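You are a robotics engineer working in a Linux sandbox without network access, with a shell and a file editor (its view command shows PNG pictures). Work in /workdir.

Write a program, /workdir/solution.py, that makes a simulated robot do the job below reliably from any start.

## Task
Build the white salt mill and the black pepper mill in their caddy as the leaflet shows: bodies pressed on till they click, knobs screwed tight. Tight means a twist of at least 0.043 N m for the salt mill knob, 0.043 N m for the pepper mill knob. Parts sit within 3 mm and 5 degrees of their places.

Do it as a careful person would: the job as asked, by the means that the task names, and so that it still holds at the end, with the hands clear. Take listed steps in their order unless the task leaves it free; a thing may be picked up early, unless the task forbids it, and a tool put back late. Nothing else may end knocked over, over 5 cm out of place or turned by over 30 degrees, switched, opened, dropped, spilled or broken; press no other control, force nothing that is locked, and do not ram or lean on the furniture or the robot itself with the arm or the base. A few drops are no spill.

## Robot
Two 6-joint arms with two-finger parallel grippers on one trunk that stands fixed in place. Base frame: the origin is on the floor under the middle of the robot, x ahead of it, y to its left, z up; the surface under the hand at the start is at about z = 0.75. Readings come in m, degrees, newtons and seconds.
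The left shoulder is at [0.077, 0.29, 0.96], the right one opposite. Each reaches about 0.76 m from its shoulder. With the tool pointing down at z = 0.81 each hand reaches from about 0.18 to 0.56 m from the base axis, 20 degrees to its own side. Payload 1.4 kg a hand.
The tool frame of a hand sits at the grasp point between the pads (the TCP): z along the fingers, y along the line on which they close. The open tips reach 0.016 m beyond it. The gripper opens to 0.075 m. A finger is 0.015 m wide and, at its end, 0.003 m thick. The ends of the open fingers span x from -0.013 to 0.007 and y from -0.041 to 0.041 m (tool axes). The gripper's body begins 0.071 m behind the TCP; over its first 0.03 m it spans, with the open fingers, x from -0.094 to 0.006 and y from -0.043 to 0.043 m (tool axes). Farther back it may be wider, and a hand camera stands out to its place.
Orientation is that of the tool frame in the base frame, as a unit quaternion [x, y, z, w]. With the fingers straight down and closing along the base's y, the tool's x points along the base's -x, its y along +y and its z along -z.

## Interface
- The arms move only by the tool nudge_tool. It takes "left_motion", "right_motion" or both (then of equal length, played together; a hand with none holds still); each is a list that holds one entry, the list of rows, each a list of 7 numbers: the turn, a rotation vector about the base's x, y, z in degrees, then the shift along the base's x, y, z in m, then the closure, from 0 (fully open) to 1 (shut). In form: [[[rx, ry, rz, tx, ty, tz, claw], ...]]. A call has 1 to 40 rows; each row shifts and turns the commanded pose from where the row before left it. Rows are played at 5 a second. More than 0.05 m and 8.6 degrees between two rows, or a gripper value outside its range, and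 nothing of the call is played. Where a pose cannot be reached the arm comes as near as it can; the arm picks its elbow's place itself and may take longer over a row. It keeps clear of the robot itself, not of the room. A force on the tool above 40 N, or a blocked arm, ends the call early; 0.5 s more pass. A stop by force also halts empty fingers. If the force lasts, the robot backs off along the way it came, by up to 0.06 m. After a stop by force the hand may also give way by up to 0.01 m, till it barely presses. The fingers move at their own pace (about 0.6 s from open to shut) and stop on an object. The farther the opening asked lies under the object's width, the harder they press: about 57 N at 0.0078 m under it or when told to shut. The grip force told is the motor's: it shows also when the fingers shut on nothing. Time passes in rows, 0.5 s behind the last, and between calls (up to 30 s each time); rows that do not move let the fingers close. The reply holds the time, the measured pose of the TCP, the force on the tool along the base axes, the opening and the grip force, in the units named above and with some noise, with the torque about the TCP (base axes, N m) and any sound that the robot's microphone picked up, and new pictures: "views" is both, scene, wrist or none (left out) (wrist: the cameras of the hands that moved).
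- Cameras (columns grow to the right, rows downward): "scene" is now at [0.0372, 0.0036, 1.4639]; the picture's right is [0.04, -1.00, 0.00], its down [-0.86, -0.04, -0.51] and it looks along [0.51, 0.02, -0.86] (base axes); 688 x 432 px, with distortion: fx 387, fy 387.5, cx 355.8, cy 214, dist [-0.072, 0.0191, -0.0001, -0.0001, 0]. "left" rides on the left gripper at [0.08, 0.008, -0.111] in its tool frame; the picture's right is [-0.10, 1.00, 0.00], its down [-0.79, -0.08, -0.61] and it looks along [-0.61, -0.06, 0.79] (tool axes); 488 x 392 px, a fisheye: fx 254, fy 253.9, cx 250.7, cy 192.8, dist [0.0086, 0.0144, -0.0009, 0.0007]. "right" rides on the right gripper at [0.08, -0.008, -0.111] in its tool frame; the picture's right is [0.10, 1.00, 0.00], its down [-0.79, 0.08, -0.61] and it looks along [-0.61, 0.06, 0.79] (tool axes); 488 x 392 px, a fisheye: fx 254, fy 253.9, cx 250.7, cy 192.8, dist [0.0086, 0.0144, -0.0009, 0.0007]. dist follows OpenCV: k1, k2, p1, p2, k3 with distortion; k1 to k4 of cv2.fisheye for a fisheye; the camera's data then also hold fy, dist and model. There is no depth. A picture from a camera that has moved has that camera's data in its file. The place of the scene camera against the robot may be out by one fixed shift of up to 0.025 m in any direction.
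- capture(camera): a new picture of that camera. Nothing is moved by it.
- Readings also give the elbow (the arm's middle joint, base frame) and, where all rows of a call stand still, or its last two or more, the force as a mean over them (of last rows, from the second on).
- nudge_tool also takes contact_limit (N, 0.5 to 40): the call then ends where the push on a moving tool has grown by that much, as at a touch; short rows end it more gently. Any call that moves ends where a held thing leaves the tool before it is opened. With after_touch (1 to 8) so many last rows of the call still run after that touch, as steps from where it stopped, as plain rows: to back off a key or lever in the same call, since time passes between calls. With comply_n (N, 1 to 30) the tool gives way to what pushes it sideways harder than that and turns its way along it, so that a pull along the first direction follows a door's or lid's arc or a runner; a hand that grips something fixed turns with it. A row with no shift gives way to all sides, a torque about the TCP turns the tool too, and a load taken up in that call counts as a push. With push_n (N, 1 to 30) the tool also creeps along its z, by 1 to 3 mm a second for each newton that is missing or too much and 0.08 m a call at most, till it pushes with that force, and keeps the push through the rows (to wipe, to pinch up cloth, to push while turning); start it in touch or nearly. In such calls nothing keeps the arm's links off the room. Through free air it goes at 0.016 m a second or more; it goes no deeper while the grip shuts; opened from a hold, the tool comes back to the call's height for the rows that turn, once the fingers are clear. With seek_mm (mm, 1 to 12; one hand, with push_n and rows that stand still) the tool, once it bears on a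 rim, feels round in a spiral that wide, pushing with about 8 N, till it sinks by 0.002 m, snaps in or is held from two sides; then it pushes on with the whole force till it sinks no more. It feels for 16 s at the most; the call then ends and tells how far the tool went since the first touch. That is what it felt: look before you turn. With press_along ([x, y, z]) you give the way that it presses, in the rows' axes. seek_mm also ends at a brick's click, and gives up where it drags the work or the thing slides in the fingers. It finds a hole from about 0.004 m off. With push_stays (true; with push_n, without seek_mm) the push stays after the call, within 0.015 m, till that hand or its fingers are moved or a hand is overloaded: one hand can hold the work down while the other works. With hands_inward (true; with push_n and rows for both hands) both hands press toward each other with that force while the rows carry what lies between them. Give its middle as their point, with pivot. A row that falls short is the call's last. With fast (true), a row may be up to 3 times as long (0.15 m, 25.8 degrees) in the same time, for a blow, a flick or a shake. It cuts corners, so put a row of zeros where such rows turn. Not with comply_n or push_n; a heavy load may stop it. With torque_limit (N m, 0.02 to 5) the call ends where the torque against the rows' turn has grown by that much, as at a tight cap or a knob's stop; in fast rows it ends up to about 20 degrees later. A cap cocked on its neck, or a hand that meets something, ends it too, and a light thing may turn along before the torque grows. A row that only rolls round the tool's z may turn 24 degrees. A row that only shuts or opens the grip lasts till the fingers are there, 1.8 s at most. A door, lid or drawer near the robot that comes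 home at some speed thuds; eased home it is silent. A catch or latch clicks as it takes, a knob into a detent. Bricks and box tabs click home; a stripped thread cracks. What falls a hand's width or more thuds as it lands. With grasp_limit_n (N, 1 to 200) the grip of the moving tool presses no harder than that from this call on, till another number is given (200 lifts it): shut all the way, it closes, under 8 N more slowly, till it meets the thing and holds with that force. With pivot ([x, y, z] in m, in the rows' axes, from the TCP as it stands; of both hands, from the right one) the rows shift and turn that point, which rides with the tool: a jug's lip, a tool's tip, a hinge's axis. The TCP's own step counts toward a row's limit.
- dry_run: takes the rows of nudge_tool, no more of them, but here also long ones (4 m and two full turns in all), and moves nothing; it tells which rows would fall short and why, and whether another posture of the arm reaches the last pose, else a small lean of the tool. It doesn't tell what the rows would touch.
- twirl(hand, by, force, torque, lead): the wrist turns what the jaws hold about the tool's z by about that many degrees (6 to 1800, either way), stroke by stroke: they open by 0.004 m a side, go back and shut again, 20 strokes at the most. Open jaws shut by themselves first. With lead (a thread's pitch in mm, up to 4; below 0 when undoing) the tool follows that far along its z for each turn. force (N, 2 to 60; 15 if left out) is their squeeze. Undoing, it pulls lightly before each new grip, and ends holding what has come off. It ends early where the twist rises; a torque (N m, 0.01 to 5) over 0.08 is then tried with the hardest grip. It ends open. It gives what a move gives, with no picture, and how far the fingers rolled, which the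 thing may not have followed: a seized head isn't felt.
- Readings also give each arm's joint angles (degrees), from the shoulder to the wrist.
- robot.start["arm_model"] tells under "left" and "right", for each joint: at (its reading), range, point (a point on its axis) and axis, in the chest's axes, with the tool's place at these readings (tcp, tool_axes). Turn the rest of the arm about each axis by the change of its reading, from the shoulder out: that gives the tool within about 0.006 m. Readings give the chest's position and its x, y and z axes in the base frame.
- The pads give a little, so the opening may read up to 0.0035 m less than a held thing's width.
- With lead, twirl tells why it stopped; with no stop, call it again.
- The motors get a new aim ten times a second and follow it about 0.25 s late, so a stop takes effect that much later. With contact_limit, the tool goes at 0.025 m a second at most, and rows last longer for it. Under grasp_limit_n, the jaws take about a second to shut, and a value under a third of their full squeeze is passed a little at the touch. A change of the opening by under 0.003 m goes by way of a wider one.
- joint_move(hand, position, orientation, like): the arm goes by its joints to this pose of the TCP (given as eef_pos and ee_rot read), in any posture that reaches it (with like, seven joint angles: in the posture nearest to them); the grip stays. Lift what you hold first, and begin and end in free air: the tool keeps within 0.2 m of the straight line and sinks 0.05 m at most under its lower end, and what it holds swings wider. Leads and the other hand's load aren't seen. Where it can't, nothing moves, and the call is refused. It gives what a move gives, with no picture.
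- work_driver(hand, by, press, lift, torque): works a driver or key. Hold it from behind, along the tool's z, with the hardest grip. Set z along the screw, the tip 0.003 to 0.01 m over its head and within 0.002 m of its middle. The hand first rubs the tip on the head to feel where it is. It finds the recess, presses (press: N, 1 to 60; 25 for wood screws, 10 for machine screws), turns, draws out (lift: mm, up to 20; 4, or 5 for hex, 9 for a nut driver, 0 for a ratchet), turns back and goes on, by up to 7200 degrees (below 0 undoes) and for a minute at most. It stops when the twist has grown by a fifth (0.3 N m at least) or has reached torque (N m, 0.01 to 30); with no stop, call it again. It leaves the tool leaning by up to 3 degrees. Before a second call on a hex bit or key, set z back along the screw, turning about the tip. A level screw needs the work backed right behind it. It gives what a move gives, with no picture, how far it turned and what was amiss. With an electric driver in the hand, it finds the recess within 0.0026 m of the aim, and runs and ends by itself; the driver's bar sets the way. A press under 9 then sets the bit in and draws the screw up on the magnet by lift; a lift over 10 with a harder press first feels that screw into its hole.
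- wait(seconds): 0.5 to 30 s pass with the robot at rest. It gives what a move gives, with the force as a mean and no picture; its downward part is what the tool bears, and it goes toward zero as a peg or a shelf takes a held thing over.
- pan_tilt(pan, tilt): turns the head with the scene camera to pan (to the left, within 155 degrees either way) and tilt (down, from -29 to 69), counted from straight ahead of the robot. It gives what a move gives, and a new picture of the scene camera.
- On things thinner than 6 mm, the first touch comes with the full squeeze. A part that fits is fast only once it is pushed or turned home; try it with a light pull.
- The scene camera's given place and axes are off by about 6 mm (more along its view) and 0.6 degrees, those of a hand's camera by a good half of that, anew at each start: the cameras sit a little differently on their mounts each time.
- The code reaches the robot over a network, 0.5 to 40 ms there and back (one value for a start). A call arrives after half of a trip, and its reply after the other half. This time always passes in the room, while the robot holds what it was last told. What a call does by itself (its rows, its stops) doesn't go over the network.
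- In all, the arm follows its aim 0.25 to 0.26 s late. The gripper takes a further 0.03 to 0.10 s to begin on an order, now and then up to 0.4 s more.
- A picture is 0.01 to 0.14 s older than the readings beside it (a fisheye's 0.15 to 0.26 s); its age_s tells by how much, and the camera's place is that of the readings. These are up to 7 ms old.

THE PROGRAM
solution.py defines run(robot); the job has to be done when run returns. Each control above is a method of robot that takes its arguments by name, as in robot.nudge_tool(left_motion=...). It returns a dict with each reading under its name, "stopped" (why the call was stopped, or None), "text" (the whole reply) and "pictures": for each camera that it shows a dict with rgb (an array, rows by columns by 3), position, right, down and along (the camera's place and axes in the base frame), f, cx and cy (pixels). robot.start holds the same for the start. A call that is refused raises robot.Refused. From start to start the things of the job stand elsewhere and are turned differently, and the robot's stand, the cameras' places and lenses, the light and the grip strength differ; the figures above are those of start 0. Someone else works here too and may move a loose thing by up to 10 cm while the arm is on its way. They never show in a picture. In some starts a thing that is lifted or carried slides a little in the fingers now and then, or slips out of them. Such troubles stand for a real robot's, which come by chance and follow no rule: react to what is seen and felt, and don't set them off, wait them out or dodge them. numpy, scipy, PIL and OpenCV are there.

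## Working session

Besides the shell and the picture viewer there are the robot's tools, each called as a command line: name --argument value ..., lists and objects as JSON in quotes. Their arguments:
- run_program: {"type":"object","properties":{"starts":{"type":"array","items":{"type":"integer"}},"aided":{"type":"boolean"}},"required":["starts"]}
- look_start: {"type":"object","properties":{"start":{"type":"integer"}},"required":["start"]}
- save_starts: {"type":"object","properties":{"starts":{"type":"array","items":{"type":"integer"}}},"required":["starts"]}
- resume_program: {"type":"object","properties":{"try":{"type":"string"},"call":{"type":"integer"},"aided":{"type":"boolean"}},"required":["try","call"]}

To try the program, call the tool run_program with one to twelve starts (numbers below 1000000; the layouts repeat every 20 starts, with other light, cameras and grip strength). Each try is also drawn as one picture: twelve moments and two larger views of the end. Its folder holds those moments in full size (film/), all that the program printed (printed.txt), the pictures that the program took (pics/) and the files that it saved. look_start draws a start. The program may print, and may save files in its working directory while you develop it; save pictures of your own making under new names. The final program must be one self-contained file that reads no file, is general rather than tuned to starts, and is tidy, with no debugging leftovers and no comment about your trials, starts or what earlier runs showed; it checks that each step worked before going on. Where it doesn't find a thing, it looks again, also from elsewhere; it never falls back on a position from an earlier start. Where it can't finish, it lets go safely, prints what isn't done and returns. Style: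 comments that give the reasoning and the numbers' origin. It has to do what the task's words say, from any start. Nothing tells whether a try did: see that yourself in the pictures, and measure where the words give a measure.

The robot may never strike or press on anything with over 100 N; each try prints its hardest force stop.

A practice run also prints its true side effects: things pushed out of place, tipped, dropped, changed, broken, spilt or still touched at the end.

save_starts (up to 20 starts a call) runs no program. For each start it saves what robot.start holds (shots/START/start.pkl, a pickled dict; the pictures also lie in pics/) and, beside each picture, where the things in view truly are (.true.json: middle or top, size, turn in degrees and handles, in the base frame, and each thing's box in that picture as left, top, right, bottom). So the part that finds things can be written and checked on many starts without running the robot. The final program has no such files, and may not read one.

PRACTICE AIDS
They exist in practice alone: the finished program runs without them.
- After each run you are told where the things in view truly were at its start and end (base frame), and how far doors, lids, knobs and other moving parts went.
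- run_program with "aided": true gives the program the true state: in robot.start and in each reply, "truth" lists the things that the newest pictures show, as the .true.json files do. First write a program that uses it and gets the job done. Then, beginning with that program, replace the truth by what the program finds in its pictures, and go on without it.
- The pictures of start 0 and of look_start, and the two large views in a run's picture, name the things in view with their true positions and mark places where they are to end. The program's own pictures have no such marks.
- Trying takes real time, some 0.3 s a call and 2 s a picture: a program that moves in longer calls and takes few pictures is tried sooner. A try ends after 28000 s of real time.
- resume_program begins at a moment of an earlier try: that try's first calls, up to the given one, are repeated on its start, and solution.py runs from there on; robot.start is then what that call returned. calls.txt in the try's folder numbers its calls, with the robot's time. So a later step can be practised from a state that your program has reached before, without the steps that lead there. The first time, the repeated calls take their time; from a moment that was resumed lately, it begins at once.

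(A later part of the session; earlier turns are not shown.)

```bash
cd /workdir; cat src/p7_plan.py src/p8_hands.py
```

```text
# ---------------------------------------------------------------- keeping clear

REST = np.array([0.2, 0.33, 1.0])  # the left hand's resting place, out of the head's view


class Room:
    """A height map of all that stands on the table, swollen by several margins."""

    MARGINS = np.array([0, 4, 8, 14, 22, 32]) * MM

    def __init__(self, clutter, things, pieces=()):
        # A thin rod counts as thicker, so that it can't slip between the hand's points.
        pieces, tops = [*pieces, *(X for thing in things for X in thing.pieces(0.006))], np.zeros_like(clutter)
        for X in sorted(pieces, key=lambda X: X[:, 2].max()):
            fill(tops, cell(X), X[:, 2].max())
        self.levels = np.dstack([cv2.dilate(np.maximum(tops, clutter), disc(round(m / CELL))) for m in self.MARGINS])

    def clearance(self, X):
        """The least gap of each set of points (the last axis but one) to any thing."""
        cells = cell(X)
        above = (X[..., 2:].astype(np.float32) - self.levels[cells[..., 0], cells[..., 1]]).min(axis=-2)
        return np.minimum(above, self.MARGINS).max(axis=-1)


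def robot_gap(arm, X):
    """The gap of sets of points to the trunk and to the other hand at its resting place."""
    x, y = X[..., 0], X[..., 1] * arm.side
    return np.minimum(np.hypot(x, y) - 0.13, np.hypot(x - REST[0] + 0.02, y + REST[1]) - 0.12).min(axis=-1)


def link_cloud(points):
    """Points under the wrist and the forearm, which are about 0.09 m thick."""
    middles = np.vstack([np.linspace(points[2], points[3], 6), points[4:5]])
    return (middles[:, None] + 0.045 * np.vstack([OUTWARD[::16] * 0.8 - UP * 0.6, -UP])).reshape(-1, 3)


def route(arm, goal, room, insist=False):
    """Postures from here to the goal posture, by way of one or two raised ones, spaced by how
    near they pass to anything. If no way is clear: None, or with insist the clearest one."""
    cloud = hand_cloud(round(max(arm.opening, 0.075 * (1 - arm.closure)), 3))
    if arm.held:
        cloud = np.vstack([cloud, placed(arm.held.shape.cloud, *arm.held.local())])

    def survey(postures):
        chains = [arm.chain(q) for q in postures]
        X = np.array([np.vstack([placed(cloud, p, R), link_cloud(points)]) for p, R, points, _ in chains])
        return X, np.min([room.clearance(X), robot_gap(arm, X), X[..., 2].min(axis=1) - TABLE], axis=0)

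    def leg(a, b):
        span = np.abs(b - a) @ [0.5, 0.45, 0.35, 0.25, 0.18, 0.12]
        gaps = survey(np.linspace(a, b, int(span / 0.025) + 2))[1]
        return span * (1 + 12 * np.mean((1 - gaps / 0.032) ** 2)) + 100 * (gaps.min() < least)

    def raised(q):
        """Postures above q with the same pitch of the hand, as far as the wrist allows."""
        tucks = np.array([(25, -25), (5, -5), (0, -25), (-15, 20)]) * DEG
        choices = [q[1:3] + share * (tuck - q[1:3]) for tuck in tucks for share in (0.3, 0.6, 1)]
        choices += [q[1:3] + np.array(step) * DEG for step in ((-7, 0), (-15, 0), (-8, -12), (-18, -18), (-28, 0))]
        out = np.array([[q[0], a, b, min(q[1:4].sum() - a - b, -9 * DEG), *q[4:]] for a, b in choices])
        return [q, *out[arm.leeway(out) > 2 * DEG]]

    start = arm.posture()
    least = min(0.008, survey([start, goal])[1].min() - MM)
    ups, downs = ([(leg(end, q), q) for q in raised(end)] for end in (start, goal))
    ways = sorted((c + d + np.abs(b - a) @ [0.5, 0.45, 0.35, 0.25, 0.18, 0.12], i, j)
                  for i, (c, a) in enumerate(ups) for j, (d, b) in enumerate(downs))
    best, corners = np.inf if insist else 100, None
    for bound, i, j in ways:
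        if bound >= best:
            break
        cost = ups[i][0] + downs[j][0] + leg(ups[i][1], downs[j][1])
        if cost < best:
            best, corners = 0.95 * cost, [start, ups[i][1], downs[j][1], goal]
    if corners is None:
        return None
    # The arm trails its rows and so cuts corners by about half a row: rows are short where it
    # is tight, and toward the end, so that the arm comes to rest without swinging.
    fine = np.vstack([np.linspace(a, b, int(np.abs(b - a).max() / DEG) + 2) for a, b in zip(corners, corners[1:])])
    X, gaps = survey(fine)
    steps = np.linalg.norm(np.diff(X[:, :len(cloud)], axis=0), axis=2).max(axis=1)
    to_go = np.cumsum(steps[::-1])[::-1]
    pace = np.minimum(np.clip(1.5 * gaps[1:], 0.012, 0.05), 0.012 + 0.5 * to_go)
    clock = np.r_[0, np.cumsum(np.maximum(steps / pace, np.abs(np.diff(fine, axis=0)).max(axis=1) / (7 * DEG)) + 1e-9)]
    ticks = np.linspace(0, clock[-1], int(clock[-1]) + 2)[1:]
    return np.stack([np.interp(ticks, clock, joint) for joint in fine.T], axis=1)


# ---------------------------------------------------------------- choosing a grip

YAWS = np.arange(48) * 7.5 * DEG
SPINS = np.array([rz(a) for a in YAWS])
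LEANS = np.arange(-35, 61, 5) * DEG
ANY_LEAN = np.arange(-145, 146, 5) * DEG  # for fallen parts
# The turns at which the fingers grip a lying part from above and below.
CROSSWISE = np.abs(np.sin(YAWS)) > 0.85
PAD = np.array([0, 0, 0.008])  # the middle of the pads' square ends, in the tool frame


def grip_on(kind, lean, deeper=0.0):
    """A part's pose in the tool frame when the fingers lean so to its axis, with their lowest
    corner at the part's grip height."""
    height = PARTS[kind].grip - deeper + 0.0065 * np.cos(lean) + 0.0068 * abs(np.sin(lean))
    axes = attitude(0, lean).T
    return PAD - height * axes[:, 2], axes


def grip_on_fallen(kind, lean, deeper):
    """As grip_on, but the fingers' corners also keep 3.5 mm off the table when the part lies on
    its top or on its side. They still pass its axis by 4 mm."""
    p, axes = grip_on(kind, lean, deeper)
    c, s = abs(np.cos(lean)), abs(np.sin(lean))
    over = (PAD - p) @ axes[:, 2] + 0.0065 * c + 0.0068 * s + 0.0035 - SHAPES[kind].height
    past = 0.0065 * s + 0.0068 * c - max(PARTS[kind].width / 2 - 0.0035, 0.004)
    return p + axes @ [max(past, 0) * np.sign(lean) * (s > 0.5), 0, max(over, 0) * (abs(lean) > 90 * DEG)], axes


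def tool_at(grip, p, R):
    """The tool's pose that gives a gripped part this pose (or these poses)."""
    axes = R @ grip[1].T
    return p - axes @ grip[0], axes


class Stand:
    """A place where the hand takes or leaves a part: its lower end is at p, its axes are R, and
    it goes straight through the given heights over p. The whole hand must keep off the room; what
    the part sits on or slides over (own) only concerns the hand's body."""

    def __init__(self, p, rises, opening, room, own=None, R=np.eye(3), level=True):
        self.p, self.R, self.rises, self.room, self.own, self.level = p, R, np.array(rises), room, own, level
        self.cloud = hand_cloud(min(opening, 0.075))

    def costs(self, arm, grip, reserve=0.0):
        """How awkward each turn of the hand is; infinite where the hand can't reach or hasn't
        room. A plan keeps a reserve, as the grip never comes out quite as planned."""
        places, axes = tool_at(grip, self.p, self.R @ SPINS)
        places = places + UP * self.rises[:, None, None]
        postures = arm.posture_for(places, np.broadcast_to(axes, (*places.shape, 3)))
        spare = np.min([arm.leeway(postures), *(np.abs(postures - q).max(axis=-1) - 8 * DEG for q in arm.barred)], axis=(0, 1))
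        # Fingers that come down round a part must close on a level line.
        level = np.abs(axes[:, 2, 1]) * self.level < 0.2 - 0.07 * reserve
        costs, k = np.full(len(axes), np.inf), np.nonzero((spare > 1.5 * DEG * reserve) & level)[0]
        if len(k):
            X = placed(self.cloud, places[:, k], axes[k])
            body = X[0][:, self.cloud[:, 2] < -0.06]
            # The robot may refuse a hand's body nearer than 0.19 m to its chest, and does at 0.16.
            chest = np.hypot(body[..., 0], np.maximum(np.abs(body[..., 1]) - 0.1, 0)).min(axis=-1) - 0.16
            gap = np.min([*self.room.clearance(X), robot_gap(arm, body), 0.6 * chest,
                          body[..., 2].min(axis=-1) - TABLE - 0.004], axis=0)
            if self.own:
                gap = np.minimum(gap, 2 * self.own.clearance(body))
            cost = (2 * np.maximum(1 - spare[k] / (12 * DEG), 0) ** 2 + 3 * np.maximum(1 - gap / 0.022, 0) ** 2
                    + 0.12 * postures[0, k, 5] ** 2)
            costs[k] = np.where((gap > 0.0015 + 0.002 * reserve) & (X[0, ..., 2].min(axis=-1) > TABLE), cost, np.inf)
        return costs

    def table(self, arms, kind, leans=LEANS):
        """The costs for each arm, lean and turn."""
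        return np.array([[self.costs(arm, grip_on(kind, lean), 1.0) for lean in leans] for arm in arms])

    def full_table(self, arms, kind, deeper=0.0, reserve=1.0):
        """The same for all grips on a fallen part."""
        return np.array([[self.costs(arm, grip_on_fallen(kind, lean, deeper), reserve) for lean in ANY_LEAN] for arm in arms])


def best_grip(pick, put, leans=LEANS):
    """From two tables: the least cost of one grip for both places, and its arm, lean and
    turn at the first place, as indices. A steep hand is stiffer and sees the fit from above."""
    costs = pick.min(axis=2) + put.min(axis=2) + 0.3 * (leans / (40 * DEG)) ** 2
    k = np.unravel_index(costs.argmin(), costs.shape)
    return costs[k], *k, pick[k].argmin()


def over_span(table, count):
    """The cost of turning from each turn through the next count steps clockwise."""
    return np.max([np.roll(table, k, axis=-1) for k in range(count + 1)], axis=0)


def widest_stroke(table):
    """The lean, first turn and number of steps of the widest easy stroke in one arm's table."""
    for count in range(24, 1, -1):
        costs = over_span(table, count) + 0.3 * (LEANS[:, None] / (40 * DEG)) ** 2
        lean, first = np.unravel_index(costs.argmin(), costs.shape)
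        if costs[lean, first] < 1.2 + 6 / count:
            return lean, first, count
    return 0, 0, 0


# ---------------------------------------------------------------- moving, taking and leaving

# Where the left hand looks from, well above all parts: place, and the hand's turn from the arm's
# direction and its lean in degrees. The first four postures differ enough to gauge the arm.
LOOKOUTS = [((0.40, 0.15, 0.98), 0, 10), ((0.38, 0.08, 0.95), 50, 0), ((0.50, 0.20, 0.95), -30, 25),
            ((0.34, 0.35, 0.97), 5, 0), ((0.50, 0.33, 0.95), -70, 20), ((0.32, 0.05, 0.96), 0, 0),
            ((0.52, 0.22, 0.96), 20, 20), ((0.42, 0.25, 0.95), 60, 5), ((0.28, 0.25, 0.95), -20, -12)]


class Hands(World):
    whim = 0.0  # how far a step departs from its best plan; it grows with each setback

    def room(self, without=(), pieces=()):
        carried = [arm.held for arm in self.arms if not arm.steadying]
        things = [t for t in self.known() if t not in without and t not in carried]
        return Room(self.clutter, things, [*pieces, *(X for arm in self.arms if arm.steadying for X in arm.berth(0.012))])

    def vary(self, costs):
        """After a setback the costs are shaken, so that the step is tried another way."""
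        return costs + self.whim * self.rng.random(costs.shape[:-1] + (1,)) + self.whim * self.rng.random(len(YAWS))

    def look(self, arm, rows=(), free=True):
        """Play rows, come to rest, and learn from the hand's picture."""
        self.play(arm, [*rows, *arm.still(2)], views="wrist")
        if free and arm.lag() > 1.2 * DEG:
            self.play(arm, arm.still(4), views="wrist")
        if free and rows:
            arm.learn_trail()
        return self.see(arm)

    def way_to(self, arm, p, R):
        """Rows that bring the hand through free air to a pose."""
        if not self.other(arm).steadying:
            self.rest(self.other(arm))
        goal = arm.posture_for(p, R)
        path = route(arm, goal, self.room()) if arm.leeway(goal) > -3 * DEG else None
        if path is None:
            raise Setback(f"no clear way for the {arm.name} hand")
        arm.resting = False
        return arm.rows(path)

    def rest(self, arm):
        if not arm.resting:
            self.play(arm, arm.rows(route(arm, arm.posture_for(REST * [1, arm.side, 1], DOWN), self.room(), insist=True)))
            arm.resting = True

    def rise(self, arm, by):
        p, R = arm.pose()
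        return self.look(arm, arm.rows(arm.line(p + UP * by, R, step=0.011)))

    def look_round(self, lookouts, wanted=()):
        """Look over the table with both hands, or only till the wanted things are found. Returns
        the pictures."""
        views = []
        for arm in sorted(self.arms, key=lambda arm: arm.resting):
            for place, heading, lean in lookouts:
                if wanted and all(t.known() for t in wanted):
                    return views
                p = np.array(place) * [1, arm.side, 1]
                x, y, _ = p - shoulder(arm.side)
                R = attitude(np.arctan2(y, x) + heading * arm.side * DEG, lean * DEG)
                if not arm.held and route(arm, arm.posture_for(p, R), self.room()) is not None:
                    self.check(self.look(arm, self.way_to(arm, p, R)), always=True)
                    views.append(self.view)
        return views

    def look_at(self, p):
        """Three near, slanting pictures of a place on the table, from different sides."""
        leans, views = np.array([15, 25, 35]) * DEG, []
        costs = Stand(p + UP * 0.06, [0], 0.075, self.room()).table(self.arms, "head", leans) - leans[:, None]
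        for _ in range(3):
            hand, lean, first = np.unravel_index(costs.argmin(), costs.shape)
            if np.isfinite(costs.min()):
                arm = self.arms[hand]
                arm.open_to(0.075)
                self.look(arm, self.way_to(arm, *tool_at(grip_on("head", leans[lean]), p + UP * 0.06, SPINS[first])))
                views.append(self.view)
                costs += 3 * ramp(np.cos(YAWS - YAWS[first]), 0.2, 1)
        return views

    def hunt(self, thing):
        """Find out where and how a part has fallen: first from above the whole table, then from near."""
        def settle_on(views, places, count):
            hunt = Hunt([Chart(view) for view in views], thing.shape, [t for t in self.known() if t is not thing], self.rng)
            merit, middle, axis = hunt.best(places(hunt), count)
            self.lay(thing, middle, axis)
            return merit, np.r_[middle[:2], middle[2] - thing.shape.depth(axis)]

        def anywhere(hunt):
            places = GRID[::2, ::2].reshape(-1, 3)
            tops = Room(self.clutter, [t for t in self.known() if not t.mill]).levels[::2, ::2, 0].ravel()
            slabs = (tops > 0) & (self.clutter[::2, ::2].ravel() == 0)
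            return np.vstack([hunt.spots(places[tops == 0]), np.c_[places[slabs, :2], tops[slabs]][::4], places[:1]])

        merit, p = settle_on(self.look_round(LOOKOUTS if self.whim > 0.5 else LOOKOUTS[:4]), anywhere, 12000)
        # Only near pictures tell a round part's top from its bottom.
        if merit > 0.25 and thing.kind != "shaft" and len(views := self.look_at(p * [1, 1, 0] + UP * TABLE)) > 1:
            merit, _ = settle_on(views, lambda hunt: p + OUTWARD * 0.003, 4000)
        thing.found, thing.fallen = merit > 0.25, True

    def lay(self, thing, middle, axis):
        """Believe a part to lie so. Where it stands nearly upright on the table, it stands quite so."""
        R = rz(np.arctan2(axis[1], axis[0])) @ ry(np.arccos(axis[2]))
        thing.attach(None, middle - axis * thing.shape.height / 2, R, spread(3, 3))
        if thing.upright() and thing.kind != "shaft" and thing.p[2] < TABLE + 0.005:
            thing.attach(None, [*middle[:2], TABLE], np.eye(3), spread(np.array([3, 3, 0.5]), 0))

    def check(self, fits, always=False):
        """Where a loose thing's outline doesn't fit in the last picture, look for it anew."""
        doubtful = [t for t, fit in fits.items() if t.parent is None and fit < 0.35]
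        if doubtful or always:
            self.audit(Chart(self.view), doubtful)

    def steer(self, arm, goal, point, limits, tries=4, slant=UP):
        """Correct the tool's pose toward goal() till the miss at a point of the tool frame is
        within limits, or as small as it gets; returns that miss. A miss along slant counts as
        one in height only."""
        weights = np.diag(1 / limits)
        weights[:2, 2] = -slant[:2] / limits[:2]
        for left in range(tries, -1, -1):
            (p, R), (origin, axes) = goal(), arm.pose()
            miss = np.r_[origin - p + (axes - R) @ point, turn_vector(axes @ R.T)]
            posture = arm.trimmed(p, R, point, weights) if left and np.linalg.norm(weights @ miss) > 1.3 else None
            if posture is None:
                return miss
            self.play(arm, arm.rows([posture]) + arm.still(1))

    def surround(self, arm, thing, grip, spin, opening):
        """Bring the open fingers down round a part, with the hand turned by spin. On the way
        check that it, and all that might be in the way, still stands where it stood."""
        def goal(rise=0.0):
            p, R = thing.pose()
            return tool_at(grip, p + UP * rise, turn_onto(spin[:, 2], R[:, 2]) @ spin if thing.fallen else spin)

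        def go(rows):
            self.check(self.look(arm, rows))
            if thing.parent is None and self.fits.get(thing, 1) < 0.25 - 0.1 * self.whim:
                thing.found = False
            if any(not t.known() or np.linalg.norm(t.pose()[0] - p) > 0.02 for t, p in places.items()):
                raise Setback(f"something near the {thing.name} has been moved")

        places = {t: t.pose()[0] for t in self.known() if np.linalg.norm((t.pose()[0] - thing.pose()[0])[:2]) < 0.2}
        if not self.other(arm).steadying:
            self.rest(self.other(arm))
        arm.open_to(opening)
        go(self.way_to(arm, *goal(0.045)))
        # A thing that has only just been found again is looked at once more from above.
        if np.linalg.norm((goal()[0] - arm.pose()[0])[:2]) > 0.007:
            go(arm.rows(arm.line(*goal(0.04))))
        go(arm.rows(arm.line(*goal(0.005), step=0.013)))
        if np.linalg.norm(self.steer(arm, goal, PAD, spread(0.9, 2), 3)[:3]) > 0.007:
            raise Setback(f"the hand doesn't get to the {thing.name}")

    def shut(self, arm, thing, force):
        rows = arm.ease()
        arm.open_to(0)
        for _ in range(4):
            self.play(arm, rows + arm.still(2), grasp_limit_n=force)
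            if self.reply[arm.name + "_grasp_force"] > 0.5 * force:
                break
            rows = []
        # The pads give, so the opening reads up to 3.5 mm under the width.
        if abs(arm.opening - PARTS[thing.kind].width + 0.001) > 0.0035:
            raise Setback(f"the fingers didn't close on the {thing.name}")

    def take(self, arm, thing, grip, spin, gap=0.022):
        """Grip a part, on the table or in the other hand, and lift it a little."""
        part = PARTS[thing.kind]
        self.surround(arm, thing, grip, spin, part.width + gap)
        self.shut(arm, thing, part.force)
        # The fingers centre the part and square it to their faces.
        (p, R), (origin, axes) = thing.pose(), arm.pose()
        p, R = (p - origin) @ axes, axes.T @ R
        height = (PAD - p) @ R[:, 2]
        middle = (p + height * R[:, 2]) * [1, 0, 1]
        R = turn_onto(R[:, 2], unit(R[:, 2] * [1, 0, 1])) @ R
        doubt = spread(np.array([1.0, 0.4, 0.8]), np.array([0.5, 1.0, 0.3])) * (1 + 1.5 * thing.fallen)
        thing.attach(arm, middle - height * R[:, 2], R, doubt)
        arm.held = thing
        if (giver := self.other(arm)).held is thing:
            self.let_go(giver, 0.016)
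            p, R = giver.pose()
            self.play(giver, giver.rows(giver.line(p - 0.07 * R[:, 2], R, step=0.011)))
        self.rise(arm, 0.035)

    def holding(self, arm, p):
        """The tool pose that holds the part in the hand on p, the way that it is to be left."""
        return tool_at(arm.grip(), p, self.tilt @ rz(self.heading))

    def carry(self, arm, stand, costs):
        """Bring the held part to the top of a stand, with the hand turned the least awkward way."""
        if np.isinf(costs.min()):
            raise Setback(f"the {arm.held.name} can't be put down as it is held")
        self.tilt, self.heading = stand.R, YAWS[costs.argmin()]
        self.look(arm, self.way_to(arm, *self.holding(arm, stand.p + UP * stand.rises.max())))

    def lower(self, arm, p, touch=False):
        """Bring the held part straight to p; slowly where it may touch something."""
        path = arm.line(*self.holding(arm, p), step=0.003 if touch else 0.011)
        return self.look(arm, arm.rows(path), free=not touch)

    def press(self, arm, force):
        """Push the held part down where it stands."""
        posture, point = arm.posture(), arm.held.local()[0]
        self.play(arm, arm.rows([posture] * 4, force * np.array([0.4, 0.8, 1, 1]), point))

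    def let_go(self, arm, gap=0.012):
        rows = arm.ease() + arm.still(1)
        arm.open_to(arm.opening + gap)
        arm.held = None
        self.play(arm, rows + arm.still(2))

    def table_stand(self, thing, p, R=np.eye(3), room=None, gap=0.022):
        return Stand(p, (0, 0.02, 0.045), PARTS[thing.kind].width + gap, room or self.room([thing]), R=R)

    def free_stands(self, thing, turns=(np.eye(3),)):
        """Free places on the table for a part with any of these axes, the handiest for both hands first."""
        room, shape = self.room([thing]), thing.shape
        places = np.array([(x, y, TABLE) for x in np.arange(0.3, 0.56, 0.035) for y in np.arange(-0.28, 0.29, 0.035)])
        places = places[room.clearance(places[:, None] + OUTWARD[::8] * 0.03 + UP * 0.003) >= 0.022]
        places = sorted(places, key=lambda p: np.hypot(p[0] - 0.36, p[1] - 0.2 * thing.pose()[0][1]))
        poses = [(p + UP * shape.depth(R[:, 2]) - R[:, 2] * shape.height / 2, R)
                 for p in places[:16:1 if len(turns) == 1 else 4] for R in turns]
        return [self.table_stand(thing, p, R, room) for p, R in poses if room.clearance(placed(shape.cloud, p, R)) > 0.01]

    def put_down(self, arm, stands):
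        """Set the held part down at the easiest of some stands."""
        thing = arm.held
        if not stands:
            raise Setback(f"no free place for the {thing.name}")
        stand, costs = min(((stand, stand.costs(arm, arm.grip())) for stand in stands), key=lambda pair: pair[1].min())
        self.carry(arm, stand, costs)
        self.lower(arm, stand.p + UP * 0.006)
        self.lower(arm, stand.p - UP * 0.002, touch=True)
        # On its side it may roll.
        doubt = spread(np.array([1.5, 1.5, 0]), 0) if thing.upright() else spread(3, 4)
        thing.attach(None, [*thing.pose()[0][:2], stand.p[2]], stand.R, doubt)
        self.let_go(arm, 0.02)
        self.rise(arm, 0.045)

    def air_stands(self, arm, thing):
        """Places high between the hands, where an arm can show a part's top to the other."""
        room = self.room([thing])
        return [Stand(np.array([0.4, 0, 1.02]), [0], 0.075, room, R=rz(-a * arm.side * DEG) @ ry(90 * DEG), level=False)
                for a in (75, 105, 135)]

    def hand_over(self, arm):
        """Pass the held part to the other hand, which takes it from its top and is returned. The
        two pairs of fingers close crosswise."""
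        thing, taker, plans = arm.held, self.other(arm), []
        for stand in self.air_stands(arm, thing):
            costs = stand.costs(arm, arm.grip())
            for k in np.nonzero(np.isfinite(costs) & CROSSWISE)[0]:
                berth = arm.berth(0.012, arm.posture_for(*tool_at(arm.grip(), stand.p, stand.R @ SPINS[k])))
                table = self.vary(self.table_stand(thing, stand.p, stand.R, self.room([thing], berth)).table([taker], thing.kind))
                cost, _, lean, first = best_grip(table, np.zeros_like(table))
                plans.append((cost + costs[k], stand, np.where(YAWS == YAWS[k], 0, np.inf), lean, first))
        cost, stand, heading, lean, first = min(plans, key=lambda plan: plan[0], default=[np.inf] * 5)
        if np.isinf(cost):
            raise Setback(f"the {thing.name} can't be handed over")
        self.carry(arm, stand, heading)
        arm.steadying = True
        self.take(taker, thing, grip_on(thing.kind, LEANS[lean]), stand.R @ SPINS[first])
        self.rest(taker)
        arm.steadying = False
        return taker

    def set_aside(self, arm):
        """Set the held part down upright, or on its side if the grip doesn't allow that."""
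        stands = [stand for stand in self.free_stands(arm.held) if np.isfinite(stand.costs(arm, arm.grip()).min())]
        self.put_down(arm, stands or self.free_stands(arm.held, arm.held.shape.on_its_side()))

    def withdraw(self):
        """From wherever a step broke off: hands straight up and to rest, keeping what they carry."""
        for arm in sorted(self.arms, key=lambda arm: arm.steadying):
            if not arm.resting:
                if not arm.held:
                    self.let_go(arm, 0.018)
                arm.steadying = False
                # A finished mill stands 0.156 m high.
                lowest = arm.held.pose()[0][2] if arm.held else arm.pose()[0][2] - 0.016
                if lowest < TABLE + 0.165:
                    self.rise(arm, TABLE + 0.175 - lowest)
                self.rest(arm)
        if self.adrift:
            for arm in self.arms:
                # A move to a given pose makes the robot's aim known again.
                self.call("joint_move", hand=arm.name, position=arm.aim[0].round(4).tolist(),
                          orientation=Rotation.from_matrix(arm.aim[1]).as_quat().tolist())
            self.adrift = False
```

```bash
cd /workdir; cat src/p9_job.py
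```

```text
# ---------------------------------------------------------------- the job

PITCH = 0.8 * MM
# A knob goes 4.8 mm, or six turns, down its thread. It takes up to one turn more to find the
# thread, and the head turns along with it by a tenth.
TURNS = 7.6
# The task asks for 0.043 N m. The measured twist scatters by 0.013, so it has to show this, twice.
TIGHT = 0.08


class Job(Hands):
    def __init__(self, robot):
        super().__init__(robot)
        self.ready = False
        self.turned, self.tight = dict.fromkeys(MILLS, 0.0), set()

    # ------------------------------------------------ places

    def well(self, mill):
        return np.r_[self.caddy.shape.wells[MILLS.index(mill)], self.caddy.shape.floor]

    def axis(self, mill, height=0.0):
        """The point of a mill's axis this high over its foot's lower end."""
        foot = self.part(mill, "foot")
        return (foot.pose()[0] if foot.home else placed(self.well(mill)[None], *self.caddy.pose())[0]) + UP * height

    def tip(self, mill, height):
        """The point this high on the upright through the shaft's tip."""
        p, R = self.part(mill, "shaft").pose()
        return p + R[:, 2] * SHAPES["shaft"].height + UP * (height - TIP)

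    def height(self, thing):
        return thing.pose()[0][2] - self.axis(thing.mill)[2]

    def mill_stand(self, thing, rises, opening, pieces=()):
        own = [t for t in self.parts if t.mill == thing.mill and t.home] + [self.caddy]
        return Stand(self.axis(thing.mill), rises, opening, self.room([thing, *own], pieces), Room(self.clutter, own))

    def seek(self, *things):
        """Make sure that it is known where things are."""
        # A knob or a spring nearly always lands upright, so at first it is looked for like that.
        toppled = [t for t in things if t.fallen and (t.kind not in ("knob", "spring") or self.whim > 0.5)]
        if missing := [t for t in things if not t.known() and t not in toppled]:
            self.withdraw()
            self.overview()
            self.look_round(LOOKOUTS[::-1], missing)
        for thing in things:
            if thing.mill and not thing.home and (not thing.known() or thing in toppled and thing.parent is None):
                self.hunt(thing)
            if not thing.known():
                raise Setback(f"the {thing.name} is nowhere to be seen")

    # ------------------------------------------------ bringing a part to its mill

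    def fetch(self, thing, put):
        """Take a part with a grip that also suits its mill, whose costs are put; returns the arm.
        Where that is awkward, the part is first set down at a place that is handier."""
        def picks():
            return self.vary(self.table_stand(thing, thing.pose()[0]).table(self.arms, thing.kind))

        def take(plan):
            cost, hand, lean, first = plan
            if np.isinf(cost):
                raise Setback(f"no grip brings the {thing.name} to its mill")
            self.take(self.arms[hand], thing, grip_on(thing.kind, LEANS[lean]), SPINS[first])
            return self.arms[hand]

        pick = picks()
        direct = best_grip(pick, put)
        if direct[0] > 3 + 2 * self.whim and thing.kind != "shaft":
            ways = [(stand, stand.table(self.arms, thing.kind)) for stand in self.free_stands(thing)]
            costs = [best_grip(pick, table)[0] + best_grip(table, put)[0] + 1.5 for _, table in ways]
            if min(costs, default=np.inf) < direct[0]:
                stand, table = ways[np.argmin(costs)]
                self.put_down(take(best_grip(pick, table)), [stand])
                direct = best_grip(picks(), put)
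        return take(direct)

    def reach_fallen(self, thing):
        """The costs of the grips on a fallen part; how much deeper than usual they are, and how much
        wider than the part the fingers open. Among other things they grip where there is room."""
        room, ways = self.room([thing]), []
        for deeper, gap in product((0, 15, 30, -15, -30, -45, -60) if thing.kind == "shaft" else (0, -3), (22, 10)):
            table = self.table_stand(thing, *thing.pose(), room, gap * MM).full_table(self.arms, thing.kind, deeper * MM, 0)
            ways.append((table.min() + 0.1 * abs(deeper) ** 0.5 + (deeper != 0) + (gap < 22), self.vary(table), deeper * MM, gap * MM))
        return min(ways, key=lambda way: way[0])[1:]

    def pick_up(self, thing, mill):
        """Stand a fallen part up on the table. A shaft wouldn't stand, so it stays in the hand for
        the stand at its mill, and that arm is returned. Near the table a hand can tilt a part by
        about 100 degrees, and not every way. So a flat part may have to change hands, and another
        may first be laid on its side at a handier place."""
        def table(stand, arms=self.arms):
            return stand.full_table(arms, thing.kind, deeper)

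        for _ in range(3):
            if thing.upright():
                return None
            pick, deeper, gap = self.reach_fallen(thing)
            ends = {stand: table(stand) for stand in ([mill] if thing.kind == "shaft" else self.free_stands(thing)[::2])}
            plans = [(*best_grip(pick, put, ANY_LEAN), stand) for stand, put in ends.items()]
            awkward = min(plan[0] for plan in plans) > pick.min() + 5
            if awkward and thing.kind in ("foot", "ring", "head"):
                air = np.vstack([np.min([table(stand, [arm]) for stand in self.air_stands(arm, thing)], axis=0) for arm in self.arms])
                plans = [(*best_grip(pick, air[..., CROSSWISE], ANY_LEAN), None)]
            elif awkward:
                for stand in self.free_stands(thing, thing.shape.on_its_side()):
                    between = table(stand)
                    cost, *plan = best_grip(pick, between, ANY_LEAN)
                    plans.append((cost + min(best_grip(between, put, ANY_LEAN)[0] for put in ends.values()), *plan, stand))
            cost, hand, lean, first, stand = min(plans, key=lambda plan: plan[0])
            if np.isinf(cost):
                raise Setback(f"no grip picks the {thing.name} up")
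            arm = self.arms[hand]
            self.take(arm, thing, grip_on_fallen(thing.kind, ANY_LEAN[lean], deeper), thing.pose()[1] @ SPINS[first], gap)
            if stand is mill:
                return arm
            if stand:
                self.put_down(arm, [stand])
            else:
                self.set_aside(self.hand_over(arm))
        raise Setback(f"the {thing.name} doesn't get upright")

    def fit(self, thing):
        arm, part = next((arm for arm in self.arms if arm.held is thing), None), PARTS[thing.kind]
        if arm and thing.kind != "shaft":
            # A try has failed, so it is gripped anew. A shaft wouldn't stand.
            self.set_aside(arm)
        self.seek(self.caddy, thing)
        stand = self.mill_stand(thing, np.linspace(part.seat, part.high, 4), part.width + 0.012)
        # A head must be free to turn by 72 degrees, to find the shaft's square.
        span = 10 * (thing.kind == "head")
        if not (arm and arm.held):
            arm = self.pick_up(thing, stand) or self.fetch(thing, over_span(self.vary(stand.table(self.arms, thing.kind)), span))
        costs = self.vary(stand.costs(arm, arm.grip()))
        self.carry(arm, stand, np.minimum(over_span(costs, span), over_span(costs, span // 2) + 5))
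        place = self.caddy.pose()[0]
        self.check({self.caddy: self.fits.get(self.caddy, 1)})
        if not self.caddy.found or np.linalg.norm(self.caddy.pose()[0] - place) > 0.005:
            raise Setback("the caddy has been moved")
        getattr(self, "fit_" + thing.kind)(arm, thing.mill)

    # ------------------------------------------------ fitting

    def aim(self, arm, place, across=0.5, short=0.0):
        """Bring the held part onto the shoulder's arc through place(), so far short of it."""
        point = arm.held.local()[0]
        slant = arm.arc(point) / arm.arc(point)[2]
        limits = spread(np.array([across, across, 1.8]), np.array([1.2, 1.2, 3]))
        self.steer(arm, lambda: self.holding(arm, place() + short * slant), point, limits, slant=slant)

    def nod(self, arm, height):
        """Bring the held part to a height by the shoulder alone. Joints that move together
        break loose at different moments, which throws the part aside; one joint can't."""
        way = height - self.height(arm.held)
        angles = np.linspace(0, way / arm.arc(arm.held.local()[0])[2], int(abs(way) / 0.003) + 2)[1:]
        self.look(arm, arm.rows(arm.posture() + np.outer(angles, np.eye(6)[1])), free=False)

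    def feel(self, arm, centre, radius, tilt):
        """Slide the held part once round a circle under a push of 2 N. The soft wrist lets it
        trail by a few millimetres, so it truly goes round a smaller circle. A tilt lowers its
        trailing side, so that a sleeve hooks on to its peg instead of sliding past it."""
        ways = np.vstack([OUTWARD[0] / 2, OUTWARD[::12], OUTWARD[4], OUTWARD[16] / 2, 0 * UP])
        path = [arm.posture_for(*tool_at(arm.grip(), centre + radius * way, turn(np.cross(way, UP) * tilt) @ rz(self.heading)))
                for way in ways]
        self.stir(arm.held.mill, 2)
        self.look(arm, arm.rows(path, 2.0, arm.held.local()[0]), free=False)

    def enter(self, arm, line, mouth, inside, radii=(2.5, 4, 5.5), tilt=0.0):
        """Line the held part up over a narrow mouth at this height on line(mill, height), and
        lower it till it is under the height inside. If it lands on the rim it feels round by radii
        (mm); then it is lifted and tried again, also nearer and farther, as the camera judges
        distance least well."""
        thing = arm.held
        self.lower(arm, line(thing.mill, mouth + 0.008))
        for aside in np.array([0, 0, 1.5, -1.5, 0, 3, -3]) * MM:
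            def place():
                return line(thing.mill, mouth) + aside * unit((thing.pose()[0] - arm.camera.pose()[0]) * [1, 1, 0])

            self.aim(arm, place, short=0.0045)
            self.nod(arm, min(mouth - 0.0065, inside - 0.0035))
            for radius in (*radii, None):
                if self.height(thing) < inside:
                    return
                if radius:
                    self.feel(arm, place(), radius * MM, tilt)
            self.stir(thing.mill)
            self.nod(arm, mouth + 0.009)
        raise Setback(f"the {thing.name} doesn't go in")

    def stir(self, mill, strength=1):
        """A touch may shift the caddy on the table and a mill in its well, and tilt a bare shaft."""
        foot, shaft = self.part(mill, "foot"), self.part(mill, "shaft")
        self.belief.loosen(self.caddy.block, strength * spread(np.array([0.3, 0.3, 0]), np.array([0, 0, 0.3])))
        if foot.home:
            self.belief.fade(foot.block, 0.8, spread(np.array([0.9, 0.9, 0.3]), 0))
        if shaft.home and not self.part(mill, "head").home:
            self.belief.fade(shaft.block, 0.85, spread(0.3, np.array([0.6, 0.6, 0])))

    def leave(self, arm, play, rise, gap=0.012):
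        """Let go of a part on its seat, where it has this much play (mm), and draw the hand up."""
        thing, seat = arm.held, PARTS[arm.held.kind].seat
        if thing.kind == "foot":
            thing.attach(self.caddy, self.well(thing.mill), np.eye(3), spread(np.array([play, play, 0.3]), 0))
        else:
            if thing.kind == "knob":
                seat = np.clip(self.height(thing), seat + 0.003, seat + 0.0055)
            thing.attach(self.part(thing.mill, "foot"), UP * seat, np.eye(3), spread(np.array([play, play, 0.4]), 0))
        thing.home = True
        self.stir(thing.mill)
        self.let_go(arm, gap)
        if self.rise(arm, rise).get(thing, 1) < 0.3:
            thing.home = thing.found = False
            raise Setback(f"the {thing.name} isn't seen in its place")

    # ------------------------------------------------ the leaflet's steps
    # Heights are over the foot's lower end: the well's rim is at 7.4 mm, the foot's socket at 14.6,
    # its rim at 19.6, the ring's top at 30 and the body's top at 100.

    def fit_foot(self, arm, mill):
        self.enter(arm, self.axis, 0.0074, 0.0052)
        self.leave(arm, 0.9, 0.04)

    def fit_shaft(self, arm, mill):
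        self.enter(arm, self.axis, 0.0146, 0.011)
        self.lower(arm, self.axis(mill, 0.003), touch=True)
        self.leave(arm, 0.3, self.axis(mill, TIP + 0.024)[2] - arm.pose()[0][2], 0.022)

    def fit_ring(self, arm, mill):
        self.aim(arm, lambda: self.tip(mill, TIP + 0.01), 1.5)
        self.lower(arm, self.axis(mill, 0.085))
        self.lower(arm, self.axis(mill, 0.045))
        self.enter(arm, self.axis, 0.0196, 0.0175)
        self.leave(arm, 0.5, 0.13)

    def fit_spring(self, arm, mill):
        self.enter(arm, self.tip, TIP, TIP - 0.003, radii=())
        for height in (0.11, 0.07, 0.033):
            self.lower(arm, self.axis(mill, height))
        self.leave(arm, 1.2, 0.12)

    def fit_body(self, arm, mill):
        self.aim(arm, lambda: self.tip(mill, TIP + 0.01), 1.5)
        self.lower(arm, self.axis(mill, 0.085))
        self.heard = ""
        self.enter(arm, self.axis, 0.03, 0.0265, radii=(5, 7.5, 10), tilt=4 * DEG)
        self.lower(arm, self.axis(mill, 0.012), touch=True)
        for force in (4, 9, 15, 0):
            if "snap" in self.heard or "click" in self.heard:
                return self.leave(arm, 0.2, 0.065)
            self.press(arm, force)
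        raise Setback(f"the {mill} body didn't click")

    def fit_head(self, arm, mill):
        head, first = arm.held, self.heading
        self.enter(arm, self.tip, TIP, TIP - 0.0035, radii=())
        # Its square hole meets the shaft's square at 120 mm, and takes it within 13 degrees either
        # way. It is lifted before each turn, or it would drag the shaft round.
        for angle in (0, 18, 36, 54, 72, 63, 45, 27, 9):
            if angle:
                self.lower(arm, self.tip(mill, 0.127))
                self.heading = first - angle * DEG
                self.play(arm, arm.rows(arm.line(*self.holding(arm, self.tip(mill, 0.126)))))
                self.aim(arm, lambda: self.tip(mill, 0.124), 0.8)
            self.lower(arm, self.tip(mill, 0.114), touch=True)
            if self.height(head) < 0.118:
                break
        else:
            raise Setback(f"the {mill} head doesn't go over the shaft's square")
        self.enter(arm, self.axis, 0.1, 0.099)
        self.press(arm, 2)
        self.leave(arm, 0.5, 0.055)

    def fit_knob(self, arm, mill):
        self.enter(arm, self.tip, TIP, TIP - 0.0035)
        self.press(arm, 2)
        self.leave(arm, 0.5, 0.04)

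    # ------------------------------------------------ screwing

    def knob_costs(self, mill, arms, pieces=()):
        stand = self.mill_stand(self.part(mill, "knob"), PARTS["knob"].seat + np.array([0, 0.02, 0.05]), 0.03, pieces)
        return stand.table(arms, "knob")

    def start_strokes(self, arm, knob, stroke):
        lean, first, count = stroke
        if not count:
            raise Setback(f"no room to turn the {knob.name}")
        # The head's dome falls away round the knob, which leaves room to grip under its taper.
        self.grip, self.headings = grip_on("knob", LEANS[lean], 0.0015), YAWS[first] - YAWS[:count + 1]
        self.surround(arm, knob, self.grip, SPINS[first], 0.03)

    def swing(self, arm, knob, headings, push=0.0):
        """Rows that swing the hand round the knob's axis."""
        path = np.array([arm.posture_for(*tool_at(self.grip, knob.pose()[0], rz(a))) for a in headings])
        if arm.leeway(path).min() < -5 * DEG:
            raise Setback(f"the hand can't swing round the {knob.name}")
        return arm.rows(path, push, self.grip[0])

    def swing_back(self, arm, knob):
        self.stir(knob.mill)
        self.belief.loosen(knob.block, spread(np.array([0.1, 0.1, 0.15]), 0))
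        self.look(arm, self.swing(arm, knob, self.headings[-2::-1]))
        self.steer(arm, lambda: tool_at(self.grip, knob.pose()[0], rz(self.headings[0])), PAD, spread(1.0, 3), 3)

    def run_down(self, mill):
        """Turn the knob down its thread with one hand. A push of 2 N makes the thread take, and
        brakes the head on the body."""
        knob = self.part(mill, "knob")
        self.seek(knob)
        strokes = [widest_stroke(table) for table in self.knob_costs(mill, self.arms)]
        arm, stroke = max(zip(self.arms, strokes),
                          key=lambda pair: pair[1][2] * (1 + self.whim * self.rng.random()) - 4 * pair[0].resting)
        self.start_strokes(arm, knob, stroke)
        sweep = (self.headings[0] - self.headings[-1]) / (2 * np.pi)
        while True:
            self.shut(arm, knob, 12)
            self.play(arm, self.swing(arm, knob, self.headings[1:], 2.0))
            self.let_go(arm, 0.01)
            self.turned[mill] += sweep
            knob.p[2] = max(knob.p[2] - 0.9 * PITCH * sweep, PARTS["knob"].seat)
            if self.turned[mill] >= TURNS:
                return self.rise(arm, 0.05)
            self.swing_back(arm, knob)

    def plan_tightening(self, mill):
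        """The best pair: one hand lying nearly level round the head, the other turning the knob."""
        head, leans, plans = self.part(mill, "head"), np.array([80, 90]) * DEG, []
        margin = 0.018 * (1 + self.whim * (self.rng.random() - 0.35))
        stand = self.mill_stand(head, PARTS["head"].seat + np.array([0, 0.02, 0.05]), 0.07)
        for holder, table in zip(self.arms, self.vary(stand.table(self.arms, "head", leans))):
            # It is least in the way when it points at the other arm's shoulder.
            way = shoulder(-holder.side) - head.pose()[0]
            for costs, lean in zip(table + 0.5 * wrap(YAWS - np.arctan2(way[1], way[0])) ** 2, leans):
                if np.isfinite(costs.min()):
                    grip, spin = grip_on("head", lean), SPINS[costs.argmin()]
                    pieces = holder.berth(margin, holder.posture_for(*tool_at(grip, head.pose()[0], spin)))
                    stroke = widest_stroke(self.knob_costs(mill, [self.other(holder)], pieces)[0])
                    merit = min(stroke[2], 10) - 2 * costs.min() - abs(LEANS[stroke[0]]) / (20 * DEG) - 50 * (not stroke[2])
                    plans.append((merit, holder, grip, spin, stroke))
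        if not plans:
            raise Setback(f"no hand can hold the {head.name}")
        return max(plans, key=lambda plan: plan[0])[1:]

    def twist(self, arm, knob):
        """Swing the hand clockwise; returns the torque about the knob's axis against it."""
        self.play(arm, self.swing(arm, knob, self.headings[1:]) + arm.still(2))
        torques = [arm.moment[2]]
        # One reading scatters by 0.022 N m.
        for _ in range(5):
            self.play(arm, arm.still(1))
            torques.append(arm.moment[2])
        return np.mean(torques)

    def tighten(self, mill):
        """Hold the head and turn the knob till the fingers slip round it. At a grip of 15 N they do
        at about 0.12 N m, so they can't strip the thread; if they slip too soon, they grip harder.
        The arm's own friction is measured first, with open fingers."""
        head, knob = self.part(mill, "head"), self.part(mill, "knob")
        self.seek(knob)
        holder, grip, spin, stroke = self.plan_tightening(mill)
        arm = self.other(holder)
        self.surround(holder, head, grip, spin, 0.07)
        self.shut(holder, head, 25)
        holder.steadying = True
        self.stir(mill)
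        self.start_strokes(arm, knob, stroke)
        idle, torques, force = self.twist(arm, knob), [0.0], 15
        if abs(idle) > 0.1:
            raise Setback("the hands are in each other's way")
        while min(torques[-2:]) < TIGHT:
            turns = len(torques) * (self.headings[0] - self.headings[-1]) / (2 * np.pi)
            if turns > 3.5:
                raise Setback(f"the {knob.name} doesn't get tight")
            if torques[-1] < TIGHT and (min(torques[-2:]) > 0.025 or turns > 2):
                force = min(force + 4, 31)
            self.swing_back(arm, knob)
            self.shut(arm, knob, force)
            torques.append(self.twist(arm, knob) - idle)
            self.let_go(arm, 0.01)
        self.rise(arm, 0.05)
        self.rest(arm)
        holder.steadying = False
        self.let_go(holder, 0.025)
        self.rise(holder, 0.05)
        if self.height(knob) > PARTS["knob"].seat + 0.0025:
            raise Setback(f"the {knob.name} isn't down on the head")
        self.tight.add(mill)
        print(f"The {knob.name} took a twist of {np.mean(torques[-2:]):.2f} N m.")

    # ------------------------------------------------ the whole job

    def prepare(self):
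        """Find the things, and learn from them how the arms and cameras truly sit."""
        for arm in self.arms:
            self.rest(arm)
        self.overview()
        self.look_round(LOOKOUTS[:4])
        self.look_round(LOOKOUTS[4:], self.things)
        self.ready = True

    def left_to_do(self):
        """The steps that aren't done, in the leaflet's order: name, method and its arguments."""
        return ([("look over the table", self.prepare)] * (not self.ready)
                + [(f"fit the {t.name}", self.fit, t) for t in self.parts if not t.home]
                + [(f"screw down the {mill} knob", self.run_down, mill) for mill in MILLS if self.turned[mill] < TURNS]
                + [(f"tighten the {mill} knob", self.tighten, mill) for mill in MILLS if mill not in self.tight])

    def build(self):
        """Do the steps, each with up to six tries; returns why it gave up, if it did."""
        setbacks, why = Counter(), None
        while steps := self.left_to_do():
            name, step, *arguments = steps[0]
            try:
                if why and self.ready:
                    self.withdraw()
                    self.overview()
                why, self.whim = None, min(0.5 * setbacks[name], 1.5)
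                step(*arguments)
            except TROUBLES as setback:
                why, setbacks[name] = setback, setbacks[name] + 1
                print(f"Trying to {name}: {why}.")
                if setbacks[name] == 6:
                    return why

    def finish(self):
        """Put down what is still in a hand, a shaft in its holder, and take the hands clear."""
        self.withdraw()
        for arm in self.arms:
            if arm.held and arm.held.kind == "shaft":
                socket = placed(SOCKETS, *self.holder.pose())[MILLS.index(arm.held.mill)]
                self.put_down(arm, [self.table_stand(arm.held, socket)])
            elif arm.held:
                self.set_aside(arm)
            self.rest(arm)


def run(robot):
    job = Job(robot)
    job.build()
    for _ in range(3):
        try:
            job.finish()
            break
        except TROUBLES as setback:
            print(f"Clearing the hands: {setback}.")
    left = [name for name, *_ in job.left_to_do()]
    print("Not done: " + "; ".join(left) + "." if left else "Both mills are built, and their knobs are tight.")
```

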